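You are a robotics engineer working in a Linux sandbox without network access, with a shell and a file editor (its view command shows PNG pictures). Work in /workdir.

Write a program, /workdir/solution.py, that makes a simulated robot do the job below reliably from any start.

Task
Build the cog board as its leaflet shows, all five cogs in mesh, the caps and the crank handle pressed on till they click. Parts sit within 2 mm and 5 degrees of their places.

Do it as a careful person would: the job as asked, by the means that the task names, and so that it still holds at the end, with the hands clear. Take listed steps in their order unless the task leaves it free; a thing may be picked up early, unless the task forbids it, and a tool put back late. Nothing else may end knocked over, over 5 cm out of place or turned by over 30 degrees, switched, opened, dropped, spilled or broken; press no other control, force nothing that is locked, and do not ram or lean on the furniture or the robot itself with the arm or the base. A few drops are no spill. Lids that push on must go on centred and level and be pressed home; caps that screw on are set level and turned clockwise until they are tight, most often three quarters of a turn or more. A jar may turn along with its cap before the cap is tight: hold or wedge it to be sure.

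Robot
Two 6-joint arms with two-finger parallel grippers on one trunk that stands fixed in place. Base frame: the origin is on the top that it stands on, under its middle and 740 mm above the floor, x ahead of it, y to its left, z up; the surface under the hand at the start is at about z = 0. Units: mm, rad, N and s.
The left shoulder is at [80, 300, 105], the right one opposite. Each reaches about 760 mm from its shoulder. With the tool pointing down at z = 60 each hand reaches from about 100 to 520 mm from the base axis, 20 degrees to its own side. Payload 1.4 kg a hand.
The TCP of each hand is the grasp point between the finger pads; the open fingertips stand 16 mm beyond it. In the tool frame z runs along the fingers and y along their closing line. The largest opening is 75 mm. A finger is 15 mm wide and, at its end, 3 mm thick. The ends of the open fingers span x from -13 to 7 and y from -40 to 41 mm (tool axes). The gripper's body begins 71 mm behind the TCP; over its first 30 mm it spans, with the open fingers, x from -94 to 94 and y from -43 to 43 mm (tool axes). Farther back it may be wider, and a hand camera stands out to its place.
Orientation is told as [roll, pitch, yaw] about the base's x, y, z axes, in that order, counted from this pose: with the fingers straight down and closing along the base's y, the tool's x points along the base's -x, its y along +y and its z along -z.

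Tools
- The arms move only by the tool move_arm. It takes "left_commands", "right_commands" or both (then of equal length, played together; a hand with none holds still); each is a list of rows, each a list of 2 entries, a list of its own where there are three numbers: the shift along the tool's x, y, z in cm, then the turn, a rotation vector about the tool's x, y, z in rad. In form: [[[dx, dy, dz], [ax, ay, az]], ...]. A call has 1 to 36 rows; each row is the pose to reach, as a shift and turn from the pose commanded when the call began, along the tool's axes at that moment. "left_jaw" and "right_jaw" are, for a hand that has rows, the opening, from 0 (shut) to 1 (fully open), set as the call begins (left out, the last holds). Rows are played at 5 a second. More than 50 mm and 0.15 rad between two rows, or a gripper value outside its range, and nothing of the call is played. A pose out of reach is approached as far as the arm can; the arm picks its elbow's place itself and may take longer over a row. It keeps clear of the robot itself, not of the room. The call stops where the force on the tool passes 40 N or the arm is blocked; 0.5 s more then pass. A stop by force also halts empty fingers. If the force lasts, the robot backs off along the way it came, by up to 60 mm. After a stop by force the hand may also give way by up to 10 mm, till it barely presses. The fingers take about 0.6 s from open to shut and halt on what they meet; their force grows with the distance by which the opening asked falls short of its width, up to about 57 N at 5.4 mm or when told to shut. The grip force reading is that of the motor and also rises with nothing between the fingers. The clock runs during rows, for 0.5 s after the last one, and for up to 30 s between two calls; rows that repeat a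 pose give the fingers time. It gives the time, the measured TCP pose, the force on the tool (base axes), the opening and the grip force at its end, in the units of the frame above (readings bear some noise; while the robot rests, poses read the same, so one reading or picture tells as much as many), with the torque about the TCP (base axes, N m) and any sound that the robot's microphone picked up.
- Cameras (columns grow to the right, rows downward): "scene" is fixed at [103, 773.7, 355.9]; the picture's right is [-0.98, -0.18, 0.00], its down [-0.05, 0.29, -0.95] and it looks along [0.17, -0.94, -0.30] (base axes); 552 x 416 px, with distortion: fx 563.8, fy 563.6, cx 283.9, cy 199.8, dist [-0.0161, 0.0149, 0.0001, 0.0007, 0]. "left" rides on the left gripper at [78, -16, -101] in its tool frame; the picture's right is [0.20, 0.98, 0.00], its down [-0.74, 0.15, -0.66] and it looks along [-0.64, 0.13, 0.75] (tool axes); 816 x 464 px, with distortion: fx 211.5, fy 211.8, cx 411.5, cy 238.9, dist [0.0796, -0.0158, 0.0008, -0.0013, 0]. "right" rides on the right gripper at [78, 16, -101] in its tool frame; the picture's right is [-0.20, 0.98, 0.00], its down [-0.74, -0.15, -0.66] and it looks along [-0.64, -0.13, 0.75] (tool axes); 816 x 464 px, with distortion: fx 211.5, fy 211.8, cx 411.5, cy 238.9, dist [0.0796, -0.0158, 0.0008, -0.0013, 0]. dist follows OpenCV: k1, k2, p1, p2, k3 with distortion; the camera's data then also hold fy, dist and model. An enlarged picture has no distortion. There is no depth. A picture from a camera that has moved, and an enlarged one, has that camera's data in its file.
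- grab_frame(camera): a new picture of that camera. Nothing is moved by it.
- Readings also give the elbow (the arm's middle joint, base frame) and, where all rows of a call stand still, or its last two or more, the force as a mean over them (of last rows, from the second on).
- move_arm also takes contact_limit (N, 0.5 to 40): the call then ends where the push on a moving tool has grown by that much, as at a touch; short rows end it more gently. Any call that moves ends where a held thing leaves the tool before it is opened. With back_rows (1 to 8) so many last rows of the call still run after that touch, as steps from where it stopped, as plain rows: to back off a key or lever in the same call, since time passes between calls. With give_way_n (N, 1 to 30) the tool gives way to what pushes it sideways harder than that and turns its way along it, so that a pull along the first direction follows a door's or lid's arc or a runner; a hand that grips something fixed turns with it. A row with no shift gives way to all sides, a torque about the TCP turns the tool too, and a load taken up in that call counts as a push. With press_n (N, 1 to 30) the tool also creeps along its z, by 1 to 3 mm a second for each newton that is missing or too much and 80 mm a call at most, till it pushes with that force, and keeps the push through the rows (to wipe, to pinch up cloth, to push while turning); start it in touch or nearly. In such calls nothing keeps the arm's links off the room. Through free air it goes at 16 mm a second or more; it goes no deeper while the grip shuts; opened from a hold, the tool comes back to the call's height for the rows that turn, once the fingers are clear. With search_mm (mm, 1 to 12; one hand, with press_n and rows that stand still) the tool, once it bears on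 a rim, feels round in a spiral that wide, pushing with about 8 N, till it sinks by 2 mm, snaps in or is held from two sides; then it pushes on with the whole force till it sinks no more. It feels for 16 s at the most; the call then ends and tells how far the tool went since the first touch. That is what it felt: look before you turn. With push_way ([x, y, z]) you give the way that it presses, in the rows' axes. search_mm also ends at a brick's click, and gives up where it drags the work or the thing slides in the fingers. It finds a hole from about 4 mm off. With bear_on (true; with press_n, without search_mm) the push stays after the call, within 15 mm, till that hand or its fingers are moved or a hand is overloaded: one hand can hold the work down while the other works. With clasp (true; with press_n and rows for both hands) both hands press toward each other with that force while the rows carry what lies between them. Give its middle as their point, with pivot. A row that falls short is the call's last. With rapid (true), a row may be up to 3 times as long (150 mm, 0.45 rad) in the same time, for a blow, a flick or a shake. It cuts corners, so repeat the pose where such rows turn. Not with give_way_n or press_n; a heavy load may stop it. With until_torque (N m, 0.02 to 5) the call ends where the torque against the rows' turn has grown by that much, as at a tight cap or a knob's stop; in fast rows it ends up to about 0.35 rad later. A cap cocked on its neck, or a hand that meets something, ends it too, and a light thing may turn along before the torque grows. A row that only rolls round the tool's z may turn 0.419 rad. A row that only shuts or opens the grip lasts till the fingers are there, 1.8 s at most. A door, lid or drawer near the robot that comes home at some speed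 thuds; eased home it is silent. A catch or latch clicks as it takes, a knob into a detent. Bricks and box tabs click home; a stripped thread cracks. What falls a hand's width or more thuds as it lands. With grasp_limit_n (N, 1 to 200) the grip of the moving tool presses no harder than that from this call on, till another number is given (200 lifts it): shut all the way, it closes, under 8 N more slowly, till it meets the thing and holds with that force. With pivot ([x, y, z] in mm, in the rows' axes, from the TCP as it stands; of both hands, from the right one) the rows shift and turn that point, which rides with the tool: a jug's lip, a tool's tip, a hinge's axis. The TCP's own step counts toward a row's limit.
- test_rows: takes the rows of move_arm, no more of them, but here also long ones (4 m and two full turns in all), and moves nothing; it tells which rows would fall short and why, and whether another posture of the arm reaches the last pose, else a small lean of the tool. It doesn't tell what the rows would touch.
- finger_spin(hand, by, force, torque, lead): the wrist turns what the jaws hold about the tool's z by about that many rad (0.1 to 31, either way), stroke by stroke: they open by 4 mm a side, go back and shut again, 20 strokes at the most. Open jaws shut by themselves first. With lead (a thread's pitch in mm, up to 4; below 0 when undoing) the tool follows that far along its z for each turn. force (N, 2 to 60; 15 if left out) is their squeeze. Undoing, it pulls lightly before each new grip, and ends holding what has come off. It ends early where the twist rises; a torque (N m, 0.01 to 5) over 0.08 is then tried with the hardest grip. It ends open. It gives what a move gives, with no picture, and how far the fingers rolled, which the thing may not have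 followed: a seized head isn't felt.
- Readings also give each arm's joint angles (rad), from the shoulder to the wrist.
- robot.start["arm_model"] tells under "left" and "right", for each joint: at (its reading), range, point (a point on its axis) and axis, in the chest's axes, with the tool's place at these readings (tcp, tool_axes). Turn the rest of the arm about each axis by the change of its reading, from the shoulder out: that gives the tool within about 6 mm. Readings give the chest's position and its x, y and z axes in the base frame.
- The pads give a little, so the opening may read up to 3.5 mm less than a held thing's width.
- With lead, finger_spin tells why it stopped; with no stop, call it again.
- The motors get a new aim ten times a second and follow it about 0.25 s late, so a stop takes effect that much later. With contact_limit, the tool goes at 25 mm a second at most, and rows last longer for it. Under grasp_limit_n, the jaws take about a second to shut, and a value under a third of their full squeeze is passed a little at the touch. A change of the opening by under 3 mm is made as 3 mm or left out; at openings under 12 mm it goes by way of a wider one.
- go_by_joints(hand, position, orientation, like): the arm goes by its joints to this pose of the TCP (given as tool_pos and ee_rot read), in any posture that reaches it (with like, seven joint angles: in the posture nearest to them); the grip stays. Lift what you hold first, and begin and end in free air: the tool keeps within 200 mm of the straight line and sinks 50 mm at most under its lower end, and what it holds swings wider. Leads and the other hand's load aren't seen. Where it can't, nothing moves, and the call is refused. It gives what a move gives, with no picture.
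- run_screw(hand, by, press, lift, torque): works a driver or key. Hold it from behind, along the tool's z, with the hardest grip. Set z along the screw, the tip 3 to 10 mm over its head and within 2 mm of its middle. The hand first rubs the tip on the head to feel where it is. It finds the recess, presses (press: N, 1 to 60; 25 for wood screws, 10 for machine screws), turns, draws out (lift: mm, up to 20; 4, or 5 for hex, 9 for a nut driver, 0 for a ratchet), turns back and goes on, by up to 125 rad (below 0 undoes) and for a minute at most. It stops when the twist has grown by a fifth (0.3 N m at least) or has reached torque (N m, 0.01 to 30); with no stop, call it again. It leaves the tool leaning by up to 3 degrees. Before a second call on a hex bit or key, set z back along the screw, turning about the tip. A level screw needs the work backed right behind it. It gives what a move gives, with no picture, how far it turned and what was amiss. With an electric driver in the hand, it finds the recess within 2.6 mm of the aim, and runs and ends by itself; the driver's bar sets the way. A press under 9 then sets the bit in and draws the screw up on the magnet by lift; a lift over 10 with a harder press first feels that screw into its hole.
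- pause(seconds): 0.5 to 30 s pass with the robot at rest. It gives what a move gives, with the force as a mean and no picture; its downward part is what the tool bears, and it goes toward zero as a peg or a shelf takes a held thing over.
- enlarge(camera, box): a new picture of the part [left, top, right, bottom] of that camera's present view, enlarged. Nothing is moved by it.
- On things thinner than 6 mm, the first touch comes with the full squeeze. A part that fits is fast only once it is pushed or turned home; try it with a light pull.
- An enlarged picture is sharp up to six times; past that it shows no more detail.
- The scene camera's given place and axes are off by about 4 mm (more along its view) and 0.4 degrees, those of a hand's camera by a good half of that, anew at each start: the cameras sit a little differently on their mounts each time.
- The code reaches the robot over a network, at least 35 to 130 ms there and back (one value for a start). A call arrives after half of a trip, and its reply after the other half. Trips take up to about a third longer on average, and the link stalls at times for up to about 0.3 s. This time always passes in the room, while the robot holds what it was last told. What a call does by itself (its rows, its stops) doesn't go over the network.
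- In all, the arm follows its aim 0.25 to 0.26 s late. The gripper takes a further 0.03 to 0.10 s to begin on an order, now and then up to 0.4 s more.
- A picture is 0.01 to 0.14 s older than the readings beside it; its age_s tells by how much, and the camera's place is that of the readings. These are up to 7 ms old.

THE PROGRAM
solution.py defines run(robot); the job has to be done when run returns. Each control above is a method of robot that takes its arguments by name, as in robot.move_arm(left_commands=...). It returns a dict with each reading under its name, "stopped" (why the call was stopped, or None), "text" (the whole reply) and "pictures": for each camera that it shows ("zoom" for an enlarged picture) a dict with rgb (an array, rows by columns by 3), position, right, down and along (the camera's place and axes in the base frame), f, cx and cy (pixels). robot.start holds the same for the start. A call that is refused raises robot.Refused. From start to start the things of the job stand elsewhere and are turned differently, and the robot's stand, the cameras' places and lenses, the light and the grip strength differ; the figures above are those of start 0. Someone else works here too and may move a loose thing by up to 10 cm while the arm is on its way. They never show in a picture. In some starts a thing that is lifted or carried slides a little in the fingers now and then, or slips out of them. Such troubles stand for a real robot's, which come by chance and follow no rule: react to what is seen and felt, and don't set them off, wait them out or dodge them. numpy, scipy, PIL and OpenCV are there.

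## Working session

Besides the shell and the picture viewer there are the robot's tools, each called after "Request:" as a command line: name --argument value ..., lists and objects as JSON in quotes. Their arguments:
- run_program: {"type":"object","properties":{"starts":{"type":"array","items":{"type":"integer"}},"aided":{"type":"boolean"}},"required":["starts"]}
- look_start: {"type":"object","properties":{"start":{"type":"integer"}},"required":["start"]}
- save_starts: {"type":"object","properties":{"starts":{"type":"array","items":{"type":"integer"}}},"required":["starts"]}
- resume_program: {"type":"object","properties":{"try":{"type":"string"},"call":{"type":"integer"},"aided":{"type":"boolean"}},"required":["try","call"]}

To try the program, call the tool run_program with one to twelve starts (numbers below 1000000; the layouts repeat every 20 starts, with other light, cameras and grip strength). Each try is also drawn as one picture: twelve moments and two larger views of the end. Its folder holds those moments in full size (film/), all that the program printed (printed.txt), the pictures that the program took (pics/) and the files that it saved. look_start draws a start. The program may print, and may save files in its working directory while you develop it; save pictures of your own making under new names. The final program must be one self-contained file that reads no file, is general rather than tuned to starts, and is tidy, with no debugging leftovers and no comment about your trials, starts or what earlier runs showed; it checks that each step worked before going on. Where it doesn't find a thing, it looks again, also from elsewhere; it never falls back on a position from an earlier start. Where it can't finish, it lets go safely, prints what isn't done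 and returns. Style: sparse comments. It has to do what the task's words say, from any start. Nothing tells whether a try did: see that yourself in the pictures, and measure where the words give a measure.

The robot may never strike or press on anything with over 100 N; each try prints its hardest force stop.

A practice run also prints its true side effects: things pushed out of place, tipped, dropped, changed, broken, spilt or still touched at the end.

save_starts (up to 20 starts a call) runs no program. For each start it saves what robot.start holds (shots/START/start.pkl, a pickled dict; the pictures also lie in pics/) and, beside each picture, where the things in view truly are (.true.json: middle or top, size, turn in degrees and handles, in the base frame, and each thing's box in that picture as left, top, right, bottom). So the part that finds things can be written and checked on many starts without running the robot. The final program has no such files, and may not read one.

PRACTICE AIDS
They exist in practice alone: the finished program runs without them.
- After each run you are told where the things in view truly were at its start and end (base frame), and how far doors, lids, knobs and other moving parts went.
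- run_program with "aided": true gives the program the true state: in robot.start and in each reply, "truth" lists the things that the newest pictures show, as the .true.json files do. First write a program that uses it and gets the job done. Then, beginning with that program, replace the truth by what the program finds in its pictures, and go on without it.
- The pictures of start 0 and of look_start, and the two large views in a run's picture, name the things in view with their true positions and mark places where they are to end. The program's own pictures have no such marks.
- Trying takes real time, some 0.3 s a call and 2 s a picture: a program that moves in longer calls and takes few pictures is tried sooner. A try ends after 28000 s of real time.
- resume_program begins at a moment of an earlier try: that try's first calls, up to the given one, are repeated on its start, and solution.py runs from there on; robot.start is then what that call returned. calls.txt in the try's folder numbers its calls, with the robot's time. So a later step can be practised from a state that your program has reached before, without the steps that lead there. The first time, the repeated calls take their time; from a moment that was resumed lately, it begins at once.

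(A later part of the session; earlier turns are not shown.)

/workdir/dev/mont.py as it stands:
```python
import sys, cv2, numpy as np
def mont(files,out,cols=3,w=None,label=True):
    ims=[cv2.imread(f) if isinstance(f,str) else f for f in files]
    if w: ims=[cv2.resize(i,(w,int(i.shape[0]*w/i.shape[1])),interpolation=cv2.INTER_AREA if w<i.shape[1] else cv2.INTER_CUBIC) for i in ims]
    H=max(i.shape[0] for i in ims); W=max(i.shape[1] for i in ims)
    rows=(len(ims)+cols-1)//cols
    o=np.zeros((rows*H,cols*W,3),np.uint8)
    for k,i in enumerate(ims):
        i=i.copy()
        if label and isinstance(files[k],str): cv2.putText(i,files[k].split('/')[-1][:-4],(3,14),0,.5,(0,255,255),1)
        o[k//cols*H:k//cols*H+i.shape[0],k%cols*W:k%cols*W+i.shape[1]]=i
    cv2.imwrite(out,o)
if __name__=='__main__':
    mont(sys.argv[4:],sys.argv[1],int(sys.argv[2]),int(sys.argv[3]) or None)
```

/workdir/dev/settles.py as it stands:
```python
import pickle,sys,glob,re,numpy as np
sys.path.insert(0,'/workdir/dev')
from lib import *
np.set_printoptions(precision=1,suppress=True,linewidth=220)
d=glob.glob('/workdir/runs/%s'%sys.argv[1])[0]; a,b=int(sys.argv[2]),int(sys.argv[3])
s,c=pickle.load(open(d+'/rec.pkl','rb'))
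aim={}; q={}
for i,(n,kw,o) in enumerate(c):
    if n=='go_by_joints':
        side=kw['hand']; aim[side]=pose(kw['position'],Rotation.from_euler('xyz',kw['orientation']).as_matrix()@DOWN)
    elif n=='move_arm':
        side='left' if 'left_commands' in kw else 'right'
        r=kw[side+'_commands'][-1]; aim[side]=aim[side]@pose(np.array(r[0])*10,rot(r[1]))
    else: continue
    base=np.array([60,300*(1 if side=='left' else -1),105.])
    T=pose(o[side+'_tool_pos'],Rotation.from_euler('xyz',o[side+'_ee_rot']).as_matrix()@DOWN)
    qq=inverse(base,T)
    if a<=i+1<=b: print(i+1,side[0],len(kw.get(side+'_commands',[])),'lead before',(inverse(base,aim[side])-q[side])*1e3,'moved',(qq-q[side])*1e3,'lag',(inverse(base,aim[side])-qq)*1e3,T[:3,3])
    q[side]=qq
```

```bash
cd /workdir; python3 dev/dig.py 019; head -40 runs/019_start33/log.txt | cut -c1-120; echo; head -40 runs/018_start13/log.txt | cut -c1-60; ls runs/019_start53* runs/019_start61*; nproc
```

```text
019_start33 snap 13,13,13,13,13,16 | eng 1.0,0.7,0.5,1.3,0.6,0.2,0.8,0.5,0.6,1.0,0.2 | maxcost 2.3 spots 0 | minq 0.73
     [144 343s] SETBACK the green cog is not between the fingers
019_start48 snap 13,16,13,13,13,22 | eng 0.2,1.4,0.5,0.2,0.5,0.8,0.9,0.4,0.6,0.1,0.2 | maxcost 2.3 spots 0 | minq 0.73
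     [48 64s] SETBACK the left arm fell short of its aim
/workdir/runs/019_start53 no log
/workdir/runs/019_start61 no log
019_start62 snap 10,13,13,13,16,13 | eng 0.2,0.6,2.1,1.4,0.9,0.3,0.4,1.4,0.5,0.8,0.8 | maxcost 2.7 spots 0 | minq 0.35
     [78 228s] load yellow cog 0.97 [204] surprise 4.1 [-1.45 -0.    3.21 -0.21 -0.68  4.69] [0.05 0.09 0.27]
     [78 228s] load yellow cog 0.97 [204] surprise 1.5 [-1.61 -0.03  3.44 -0.17 -0.81  4.75] [0.05 0.09 0.27]
     [172 367s] load orange cog 0.98 [314] surprise 1.7 [ 2.38  0.07  0.06 -0.13  0.23 -7.61] [0.04 0.05 0.17]
019_start63 snap 13,13,16,13,13,22 | eng 0.6,0.3,0.6,0.4,1.0,1.0,1.0,1.4,0.5,0.1,0.2 | maxcost 2.3 spots 1 | minq 0.91
     [47 68s] SETBACK the left arm fell short of its aim
     [302 544s] SETBACK the cap is not where it was
019_start64 snap 13,13,13,13,13,22 | eng 0.8,0.2,1.3,0.3,0.7,0.1,0.0,0.5,0.2,0.2,0.5 | maxcost 2.7 spots 0 | minq 0.92
019_start65 snap 13,13,13,13,13,10 | eng 0.6,0.8,1.2,0.8,0.3,0.3,1.4,0.6,0.8,1.2,0.4 | maxcost 2.6 spots 0 | minq 0.92
/workdir/runs/019_start66 no log
019_start67 snap 16,13,13,13,16,19 | eng 0.6,0.9,0.4,0.9,0.5,0.5,1.1,1.2,0.5,0.2,0.2 | maxcost 2.6 spots 0 | minq 0.92
     [331 586s] SETBACK the cap is not between the fingers
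019_start69 snap 10,13,13,13,13,19 | eng 0.2,0.5,1.1,0.2,0.6,0.7,0.6,0.8,0.1,0.5,0.5 | maxcost 3.5 spots 0 | minq 0.89
     [52 70s] load red cog 0.97 [373] surprise 2.8 [-0.62  0.77  0.14  0.24 -0.8  -4.27] [0.03 0.04 0.13]
019_start70 snap 13,13,13,13,13,19 | eng 0.2,0.8,0.6,0.5,0.3,0.5,0.2,1.4,0.1,0.1,1.1 | maxcost 5.5 spots 1 | minq 0.85
     [122 266s] load yellow cog 0.97 [191] surprise 3.5 [-1.2  -0.95  0.02 -0.74  0.38 -4.98] [0.05 0.09 0.23]
[5 6s] mount left 0.95 [95] [ 1.86 -1.4  -0.98 -0.    0.    0.  ]
[7 8s] mount left 0.98 [407] [ 2.26 -1.09 -1.59 -0.   -0.    0.  ]
[9 13s] board left False [84 49] [84 49] doubt 57.4 surprise 0.7 [1.08 1.05 3.05]
[9 13s] board left False [84  0] [84  0] doubt 57.4 surprise 0.5 [1.45 1.33 4.29]
[11 16s] board left True [188  53] [190  56] doubt 56.1 surprise 0.4 [0.36 0.14 0.43]
[11 16s] board left False [190   3] [190  85] doubt 56.1 surprise 0.3 [0.42 0.18 0.54]
[13 18s] board left True [105 104] [105 105] doubt 7.5 surprise 2.5 [0.8  0.37 0.99]
[14 18s] mount right 0.83 [93] [ 1.92  0.76  0.05 -0.    0.    0.  ]
[16 20s] mount right 0.99 [410] [ 1.97  0.71 -0.18 -0.    0.   -0.  ]
[19 26s] board right False [114   0] [114   0] doubt 35.4 surprise 2.4 [1.18 1.   3.04]
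[19 26s] board right False [114   0] [114   0] doubt 36.8 surprise 2.2 [1.19 1.01 3.05]
[19 26s] board right False [113   0] [114   0] doubt 56.6 surprise 1.7 [1.3  1.1  3.35]
[19 26s] board right False [114   0] [116  70] doubt 56.6 surprise 1.7 [1.3  1.1  3.35]
[21 29s] board right True [183  93] [233  98] doubt 32.6 surprise 2.6 [0.19 0.12 0.29]
[23 32s] board right True [124   0] [124   0] doubt 6.4 surprise 2.3 [0.92 0.38 1.35]
[25 36s] board right True [259  57] [261  74] doubt 4.8 surprise 2.3 [0.19 0.07 0.12]
[26 36s] board right True [637 213] [639 232] doubt 0.8 surprise 1.0 [0.11 0.03 0.07]
[28 38s] board right True [210  26] [221  28] doubt 2.3 surprise 2.5 [0.08 0.13 0.13]
[29 38s] board right True [567  72] [619  96] doubt 0.8 surprise 2.3 [0.04 0.05 0.06]
[32 48s] board left True [257  92] [258  92] doubt 5.3 surprise 3.3 [0.15 0.1  0.09]
[33 48s] board left True [625  92] [626  92] doubt 0.8 surprise 0.4 [0.08 0.04 0.05]
[35 50s] board left True [210  81] [211  98] doubt 2.2 surprise 2.2 [0.07 0.17 0.15]
[36 50s] board left True [562 122] [563 161] doubt 0.9 surprise 0.8 [0.04 0.1  0.1 ]
[36 50s] pegs [  -9.11   90.75   19.52   36.91   -8.26  -11.58   23.66  -63.29   -4.59 -111.68] [60.97 55.88 60.77 56.04
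[39 61s] board right True [201  62] [201  62] doubt 1.8 surprise 2.4 [0.15 0.15 0.26]
[40 61s] board right True [577 186] [578 187] doubt 0.8 surprise 2.0 [0.09 0.08 0.14]
[42 64s] board right True [294  97] [303  99] doubt 1.7 surprise 2.0 [0.12 0.08 0.08]
[43 64s] board right True [669 242] [721 244] doubt 0.7 surprise 0.9 [0.06 0.04 0.05]
[46 73s] board left True [195   0] [195   0] doubt 1.7 surprise 3.6 [0.17 0.22 0.39]
[47 73s] board left True [528   0] [528   0] doubt 0.9 surprise 0.9 [0.1  0.12 0.23]
[49 76s] board left True [267 122] [269 124] doubt 1.7 surprise 2.4 [0.08 0.09 0.1 ]
[50 76s] board left True [671 262] [677 300] doubt 0.7 surprise 0.8 [0.05 0.04 0.06]
[50 76s] pegs [  -9.12   90.7    19.52   37.07   -8.48  -11.47   23.59  -63.28   -4.07 -111.23] [60.79 56.05 60.93 55.36
[50 76s] things red 1.10 274 248 | blu 1.06 413 246 | whi 0.98 312 341 | whi 0.96 372 338 | gre 1.04 272 -353 | ora 1.05
[50 76s] ===== red cog
[51 76s] route red cog 1.3 left 15 0.15 [274.43 248.92   2.  ]
[54 82s] measure red cog 0.98 [607] [275.16 250.88   3.8 ] lean 0.4 [0.03 0.06 0.13]
[54 82s] pin 6 [-0.5  -0.46  1.  ]
[55 82s] route red cog 2.0 left 270 0.00 [275.16 250.88   3.8 ]
[58 88s] measure red cog 0.98 [630] [275.06 251.43   4.64] lean 0.2 [0.03 0.05 0.13]

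[5 7s] mount left 0.91 [106] [-2.11  2.63  0.07  0.    0.   
[7 8s] mount left 0.99 [403] [-2.05  2.81  0.54  0.   -0.   
[9 13s] board left False [87 48] [87 48] doubt 57.4 surprise
[9 13s] board left False [87  0] [87  0] doubt 57.4 surprise
[11 16s] board left True [187  57] [188  57] doubt 56.1 surp
[11 16s] board left False [185  13] [187  87] doubt 56.1 sur
[13 19s] board left True [103 106] [103 107] doubt 7.6 surpr
[14 19s] mount right 0.88 [100] [-2.35  1.79  3.37  0.    0.
[16 21s] mount right 0.99 [412] [-2.33  1.24  3.18 -0.    0.
[19 27s] board right False [118   0] [119   0] doubt 35.3 su
[19 27s] board right False [118   0] [119   0] doubt 36.6 su
[19 27s] board right False [119   0] [120   0] doubt 56.4 su
[19 27s] board right False [118   0] [120  73] doubt 56.4 su
[21 30s] board right True [158  93] [226  97] doubt 32.5 sur
[23 33s] board right True [122   0] [122   0] doubt 6.4 surp
[25 36s] board right True [251  53] [257  75] doubt 4.8 surp
[26 36s] board right True [630 209] [634 231] doubt 0.8 surp
[28 39s] board right True [208  23] [221  27] doubt 2.2 surp
[29 39s] board right True [567  67] [614  91] doubt 0.8 surp
[32 49s] board left True [257  91] [259  91] doubt 5.3 surpr
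[33 49s] board left True [622  91] [624  91] doubt 0.8 surpr
[35 51s] board left True [211  87] [212  91] doubt 2.2 surpr
[36 51s] board left True [571 147] [572 151] doubt 0.9 surpr
[36 51s] pegs [  -9.12   90.91   19.55   37.13   -8.37  -11.
[36 51s] things red 1.10 275 249 | blu 1.06 406 247 | whi 1.
[36 51s] ===== red cog
[37 51s] route red cog 1.3 left 15 0.15 [275.3  249.96   2. 
[40 57s] measure red cog 0.98 [614] [275.21 251.67   3.39] l
[40 57s] pin 6 [-0.5  -0.46  1.  ]
[41 57s] route red cog 2.0 left 270 0.00 [275.21 251.67   3.
[44 63s] measure red cog 0.98 [627] [274.4  250.64   4.12] l
[44 63s] pin 6 [-0.5 -0.5  1. ]
[47 66s] measure red cog 0.99 [562] [274.69 250.32   4.27] l
[51 70s] grip red cog 20.70 [-0.11  0.06 29.76]
[52 72s] REPLY stopped in row 5 (left hand): the held thing 
[52 72s] SETBACK the left arm was stopped: stopped in row 5 
[59 82s] board left True [84 46 38] [86 47 41] doubt 2.1 sur
[60 82s] route red cog 1.4 left 15 0.15 [282.47 248.53   2. 
[63 86s] measure red cog 0.99 [619] [281.69 248.8    2.93] l
[63 86s] pin 6 [-0.5 -0.5  1. ]
runs/019_start53:
d005_01_mount.jpg
d007_02_mount.jpg
d014_03_mount.jpg
d016_04_mount.jpg
d019_05_noboard.jpg
d036_06_pegs.jpg
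d036_07_pegs.jpg
d036_08_pegs.jpg
d036_09_pegs.jpg
d040_10_red.jpg
d044_11_red.jpg
d047_12_red.jpg
d053_13_load.jpg
d056_14_load.jpg
d071_15_red.jpg
d076_16_yellow.jpg
d079_17_yellow.jpg
d084_18_load.jpg
d084_19_red.jpg
d087_20_load.jpg
pics
printed.txt
solution.py

runs/019_start61:
d005_01_mount.jpg
d007_02_mount.jpg
d014_03_mount.jpg
d016_04_mount.jpg
d036_05_pegs.jpg
d036_06_pegs.jpg
d036_07_pegs.jpg
d036_08_pegs.jpg
d040_09_red.jpg
d044_10_red.jpg
d047_11_red.jpg
d053_12_load.jpg
d056_13_load.jpg
d068_14_red.jpg
pics
printed.txt
solution.py
2
```

```bash
cd /workdir && for s in 48 63; do grep -B10 -A6 'fell short' runs/019_start$s/log.txt | cut -c1-170; echo; done
```

```text
[36 50s] board left True [606 181] [612 182] doubt 0.8 surprise 1.2 [0.03 0.05 0.06]
[36 50s] pegs [  -9.07   90.83   19.53   37.02   -8.47  -11.45   23.79  -63.06   -4.33 -111.68] [60.94 55.97 60.86 56.17] [4 4 4 4 2]
[36 50s] things blu 1.11 357 345 | red 0.99 224 350 | yel 0.97 219 -195 | ora 0.90 308 -211 | whi 0.89 198 439 | whi 0.90 259 438 | whi 0.97 320 437 | whi 1.10 300 -308 |
[36 50s] ===== red cog
[38 50s] route red cog 0.9 left 30 0.00 [224.31 350.42   2.  ]
[41 56s] measure red cog 0.99 [619] [224.23 349.44   3.09] lean 0.3 [0.02 0.05 0.13]
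[41 56s] pin 6 [-0.5 -0.5  1. ]
[43 56s] route red cog 1.8 left 120 0.00 [224.23 349.44   3.09]
[46 62s] measure red cog 0.96 [610] [221.52 350.64   2.45] lean 0.2 [0.03 0.05 0.14]
[46 62s] pin 6 [-0.5  -0.5   0.92]
[48 64s] SETBACK the left arm fell short of its aim
[54 71s] route red cog 1.9 left 285 0.00 [221.52 350.64   2.45]
[57 76s] measure red cog 0.99 [621] [225.78 347.47   2.88] lean 0.3 [0.02 0.05 0.13]
[57 76s] pin 6 [-0.5 -0.5  1. ]
[60 79s] measure red cog 0.98 [539] [225.77 347.39   2.82] lean 0.3 [0.03 0.03 0.1 ]
[62 82s] grip red cog 20.40 [ 0.22  0.22 28.55]
[67 89s] load red cog 0.99 [372] surprise 1.1 [ 1.13 -0.18 -0.65  0.01  0.02  0.06] [0.03 0.04 0.12]

[36 52s] pegs [  -9.01   90.89   19.63   37.1    -8.31  -11.47   23.95  -63.1    -4.25 -111.56] [60.94 56.03 60.88 56.06] [3 4 4 4 3]
[36 52s] things blu 1.06 406 396 | red 0.99 276 401 | yel 1.00 258 -148 | gre 1.01 274 -259 | ora 1.02 343 -155 | whi 0.89 250 493 | whi 0.95 311 492 | whi 0.90 373 492 |
[36 52s] ===== red cog
[37 52s] route red cog 1.0 left 30 0.00 [276.11 401.67   2.  ]
[40 59s] measure red cog 0.99 [618] [274.42 400.65   3.51] lean 0.5 [0.02 0.05 0.13]
[40 59s] pin 6 [-0.5 -0.5  1. ]
[41 59s] route red cog 2.0 left 120 0.00 [274.42 400.65   3.51]
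[44 64s] measure red cog 0.97 [620] [273.24 402.16   3.75] lean 0.4 [0.02 0.05 0.13]
[44 64s] pin 6 [-0.5  -0.5   0.92]
[46 67s] measure red cog 0.95 [545] [273.75 403.     2.58] lean 0.6 [0.03 0.04 0.1 ]
[47 68s] SETBACK the left arm fell short of its aim
[52 76s] route red cog 2.1 left 285 0.00 [273.75 403.     2.58]
[55 82s] measure red cog 0.99 [617] [273.79 399.29   3.19] lean 0.1 [0.02 0.05 0.13]
[55 82s] pin 6 [-0.5 -0.5  1. ]
[57 85s] measure red cog 0.99 [525] [274.6  399.26   3.42] lean 0.1 [0.03 0.03 0.1 ]
[61 91s] grip red cog 20.40 [-0.16 -0.39 29.13]
[66 103s] load red cog 0.98 [376] surprise 1.3 [ 1.4   0.55  0.11 -0.14 -0.05  0.39] [0.03 0.04 0.12]
```

```bash
cd /workdir && free -g; python3 dev/settles.py 019_start48 44 51; python3 dev/settles.py 019_start63 42 49;  python3 dev/settles.py 018_start28 42 51; python3 - <<'E'
import pickle
for r,ks in (('019_start48',(44,48)),('019_start63',(42,45,47)),('018_start28',(42,46,48,49))):
  s,c=pickle.load(open('/workdir/runs/%s/rec.pkl'%r,'rb'))
  for k in ks: o=c[k-1][2]; print(r,k,c[k-1][0],o.get('left_joint angles'),o.get('left_ft_force'),o.get('left_moment'),[l for l in o['text'].split('\n') if not l.startswith(('left_','right_','chest','time'))])
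E
```

```text
               total        used        free      shared  buff/cache   available
Mem:               3           0           3           0           0           3
Swap:              0           0           0
44 l 20 lead before [ 199.3 -211.9  153.1   60.5    2.2 1388.1] moved [ 194.6 -202.8  140.1   51.    -2.  1375.4] lag [ 4.7 -9.1 13.   9.5  4.2 12.7] [230.7 346.5 110.8]
48 l 6 lead before [  20.2   59.3  276.7 -316.4    4.   -25.3] moved [  19.9   38.9  238.8 -252.6   -6.   -30.2] lag [  0.3  20.4  37.8 -63.8  10.    4.9] [223.7 344.8  45.8]
49 l 4 lead before [-0.  0.  0. -0. -0.  0.] moved [-2.3 -3.2  1.3 -0.1 -4.9 -1.9] lag [ 2.3  3.2 -1.3  0.1  4.9  1.9] [224.  343.6  46.2]
50 l 4 lead before [   0.2  -37.4 -256.5  295.7    4.8    4. ] moved [  -3.2  -31.2 -243.2  273.3   -0.1    2.2] lag [  3.4  -6.1 -13.3  22.3   4.9   1.8] [226.4 344.5 111.7]
51 l 0 lead before [-0.  0. -0.  0. -0.  0.] moved [ 0.9  0.3  0.4  9.3 -0.  -0.4] lag [-0.9 -0.3 -0.4 -9.3  0.   0.4] [224.4 343.4 111.7]
42 l 22 lead before [ 157.4 -199.1  177.7   -8.2    1.7 1422.2] moved [ 151.4 -184.   160.4   -4.     0.6 1409.9] lag [  6.  -15.1  17.3  -4.2   1.1  12.3] [273.5 397.6 109.1]
45 l 6 lead before [  16.7   72.5  253.4 -296.     1.6  -20.9] moved [  14.3   48.2  224.4 -242.7   -3.1  -19.2] lag [  2.5  24.3  29.  -53.2   4.7  -1.6] [264.9 395.2  43.6]
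47 l 2 lead before [ -9.3  39.9  47.2 -90.8   1.7  20.3] moved [-2.3  0.2  2.7 -4.6 -3.2  0.1] lag [ -7.   39.7  44.5 -86.3   5.   20.2] [265.6 394.4  43. ]
48 l 4 lead before [ 0. -0.  0.  0. -0. -0.] moved [ 0.8 -4.  -0.7  3.9 -2.1 -0.9] lag [-0.8  4.   0.7 -3.9  2.1  0.9] [265.3 394.   44.1]
49 l 4 lead before [  -1.5  -49.4 -235.5  285.7    2.1    1.6] moved [  -3.8  -36.7 -218.3  258.1    0.2    3.9] lag [  2.3 -12.7 -17.2  27.5   1.8  -2.3] [268.1 394.9 106. ]
42 l 21 lead before [ 202.7 -205.2  136.8   62.9   -2.  1380.9] moved [ 197.2 -191.8  122.2   56.1   -3.2 1367.7] lag [  5.5 -13.4  14.5   6.8   1.1  13.3] [232.2 345.6 109.7]
46 l 6 lead before [  14.2   67.3  268.1 -314.7   -0.7  -18. ] moved [  21.3   56.1  262.  -304.1   -1.   -26.8] lag [ -7.   11.2   6.1 -10.5   0.3   8.8] [227.5 346.7  36. ]
48 l 2 lead before [-24.1   9.7  15.9 -34.8  11.   33.3] moved [ -6.6   2.9   3.5 -22.9   3.6  14.3] lag [-17.5   6.8  12.4 -12.    7.4  19. ] [231.5 348.6  34.3]
49 l 1 lead before [-16.4  13.6   0.    0.    0.   30.8] moved [-6.5  2.8  0.4  1.3 -0.8 15.3] lag [-9.9 10.8 -0.4 -1.3  0.8 15.5] [231.9 347.4  33.8]
50 l 1 lead before [-14.8  13.1  -0.    0.    0.   21.1] moved [-5.3  2.5 -0.1 -0.7 -1.5  8.2] lag [-9.5 10.6  0.1  0.7  1.5 12.9] [232.6 346.5  33.5]
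51 l 4 lead before [ 0.  0.  0. -0.  0. -0.] moved [ 2.2 -0.5  0.2  0.4  0.9  1.9] lag [-2.2  0.5 -0.2 -0.4 -0.9 -1.9] [232.4 347.   33.5]
019_start48 44 move_arm [-0.552, -0.37, 0.0, 2.189, 1.358, 1.534, 1.6] [0.8, 1.3, 1.4] [-0.01, -0.01, -0.03] ["left joints allow a turn about the tool's z of: [4.014, -0.349]"]
019_start48 48 move_arm [-0.572, -0.333, 0.0, 2.429, 1.103, 1.529, 1.569] [-2.6, 0.2, 12.3] [0.16, -0.11, 0.07] ["left joints allow a turn about the tool's z of: [4.014, -0.349]"]
019_start63 42 move_arm [-0.586, -0.129, 0.0, 2.002, 1.274, 1.613, 1.466] [2.2, 1.4, 1.5] [-0.06, -0.01, -0.02] ["left joints allow a turn about the tool's z of: [3.84, -0.524]"]
019_start63 45 move_arm [-0.602, -0.08, 0.0, 2.229, 1.03, 1.609, 1.445] [-1.9, 1.2, 10.7] [0.11, -0.13, 0.09] ["left joints allow a turn about the tool's z of: [3.84, -0.524]"]
019_start63 47 move_arm [-0.599, -0.08, 0.0, 2.229, 1.026, 1.606, 1.445] [-4.9, 1.1, 19.8] [0.18, -0.24, 0.06] ["left joints allow a turn about the tool's z of: [3.84, -0.524]"]
018_start28 42 move_arm [-0.541, -0.358, 0.0, 2.185, 1.358, 1.536, 1.607] [0.8, -0.3, 1.5] [0.02, -0.01, 0.01] ["left joints allow a turn about the tool's z of: [4.014, -0.349]"]
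018_start28 46 move_arm [-0.562, -0.3, 0.0, 2.447, 1.052, 1.536, 1.581] [1.0, -0.1, 1.1] [0.01, 0.03, -0.02] ["left joints allow a turn about the tool's z of: [4.014, -0.349]"]
018_start28 48 move_arm [-0.557, -0.298, 0.0, 2.452, 1.03, 1.538, 1.593] [-0.7, 0.8, 0.6] [-0.02, 0.02, -0.03] ["left joints allow a turn about the tool's z of: [4.014, -0.349]"]
018_start28 49 move_arm [-0.55, -0.295, 0.0, 2.452, 1.031, 1.538, 1.609] [-0.9, 0.6, 0.4] [-0.04, -0.01, -0.04] ["left joints allow a turn about the tool's z of: [4.014, -0.349]"]
```

```bash
cd /workdir && ls runs/019_start63/d04* runs/019_start48/d04* runs/018_start28/d04*; python3 dev/mont.py /tmp/m.png 2 700 runs/019_start63/d044*red.jpg runs/019_start63/d046*red.jpg runs/018_start28/d044*red.jpg runs/018_start28/d047*red.jpg
```

```text
runs/018_start28/d040_11_red.jpg
runs/018_start28/d044_12_red.jpg
runs/018_start28/d047_13_red.jpg
runs/019_start48/d041_11_red.jpg
runs/019_start48/d046_12_red.jpg
runs/019_start63/d040_10_red.jpg
runs/019_start63/d044_11_red.jpg
runs/019_start63/d046_12_red.jpg
```

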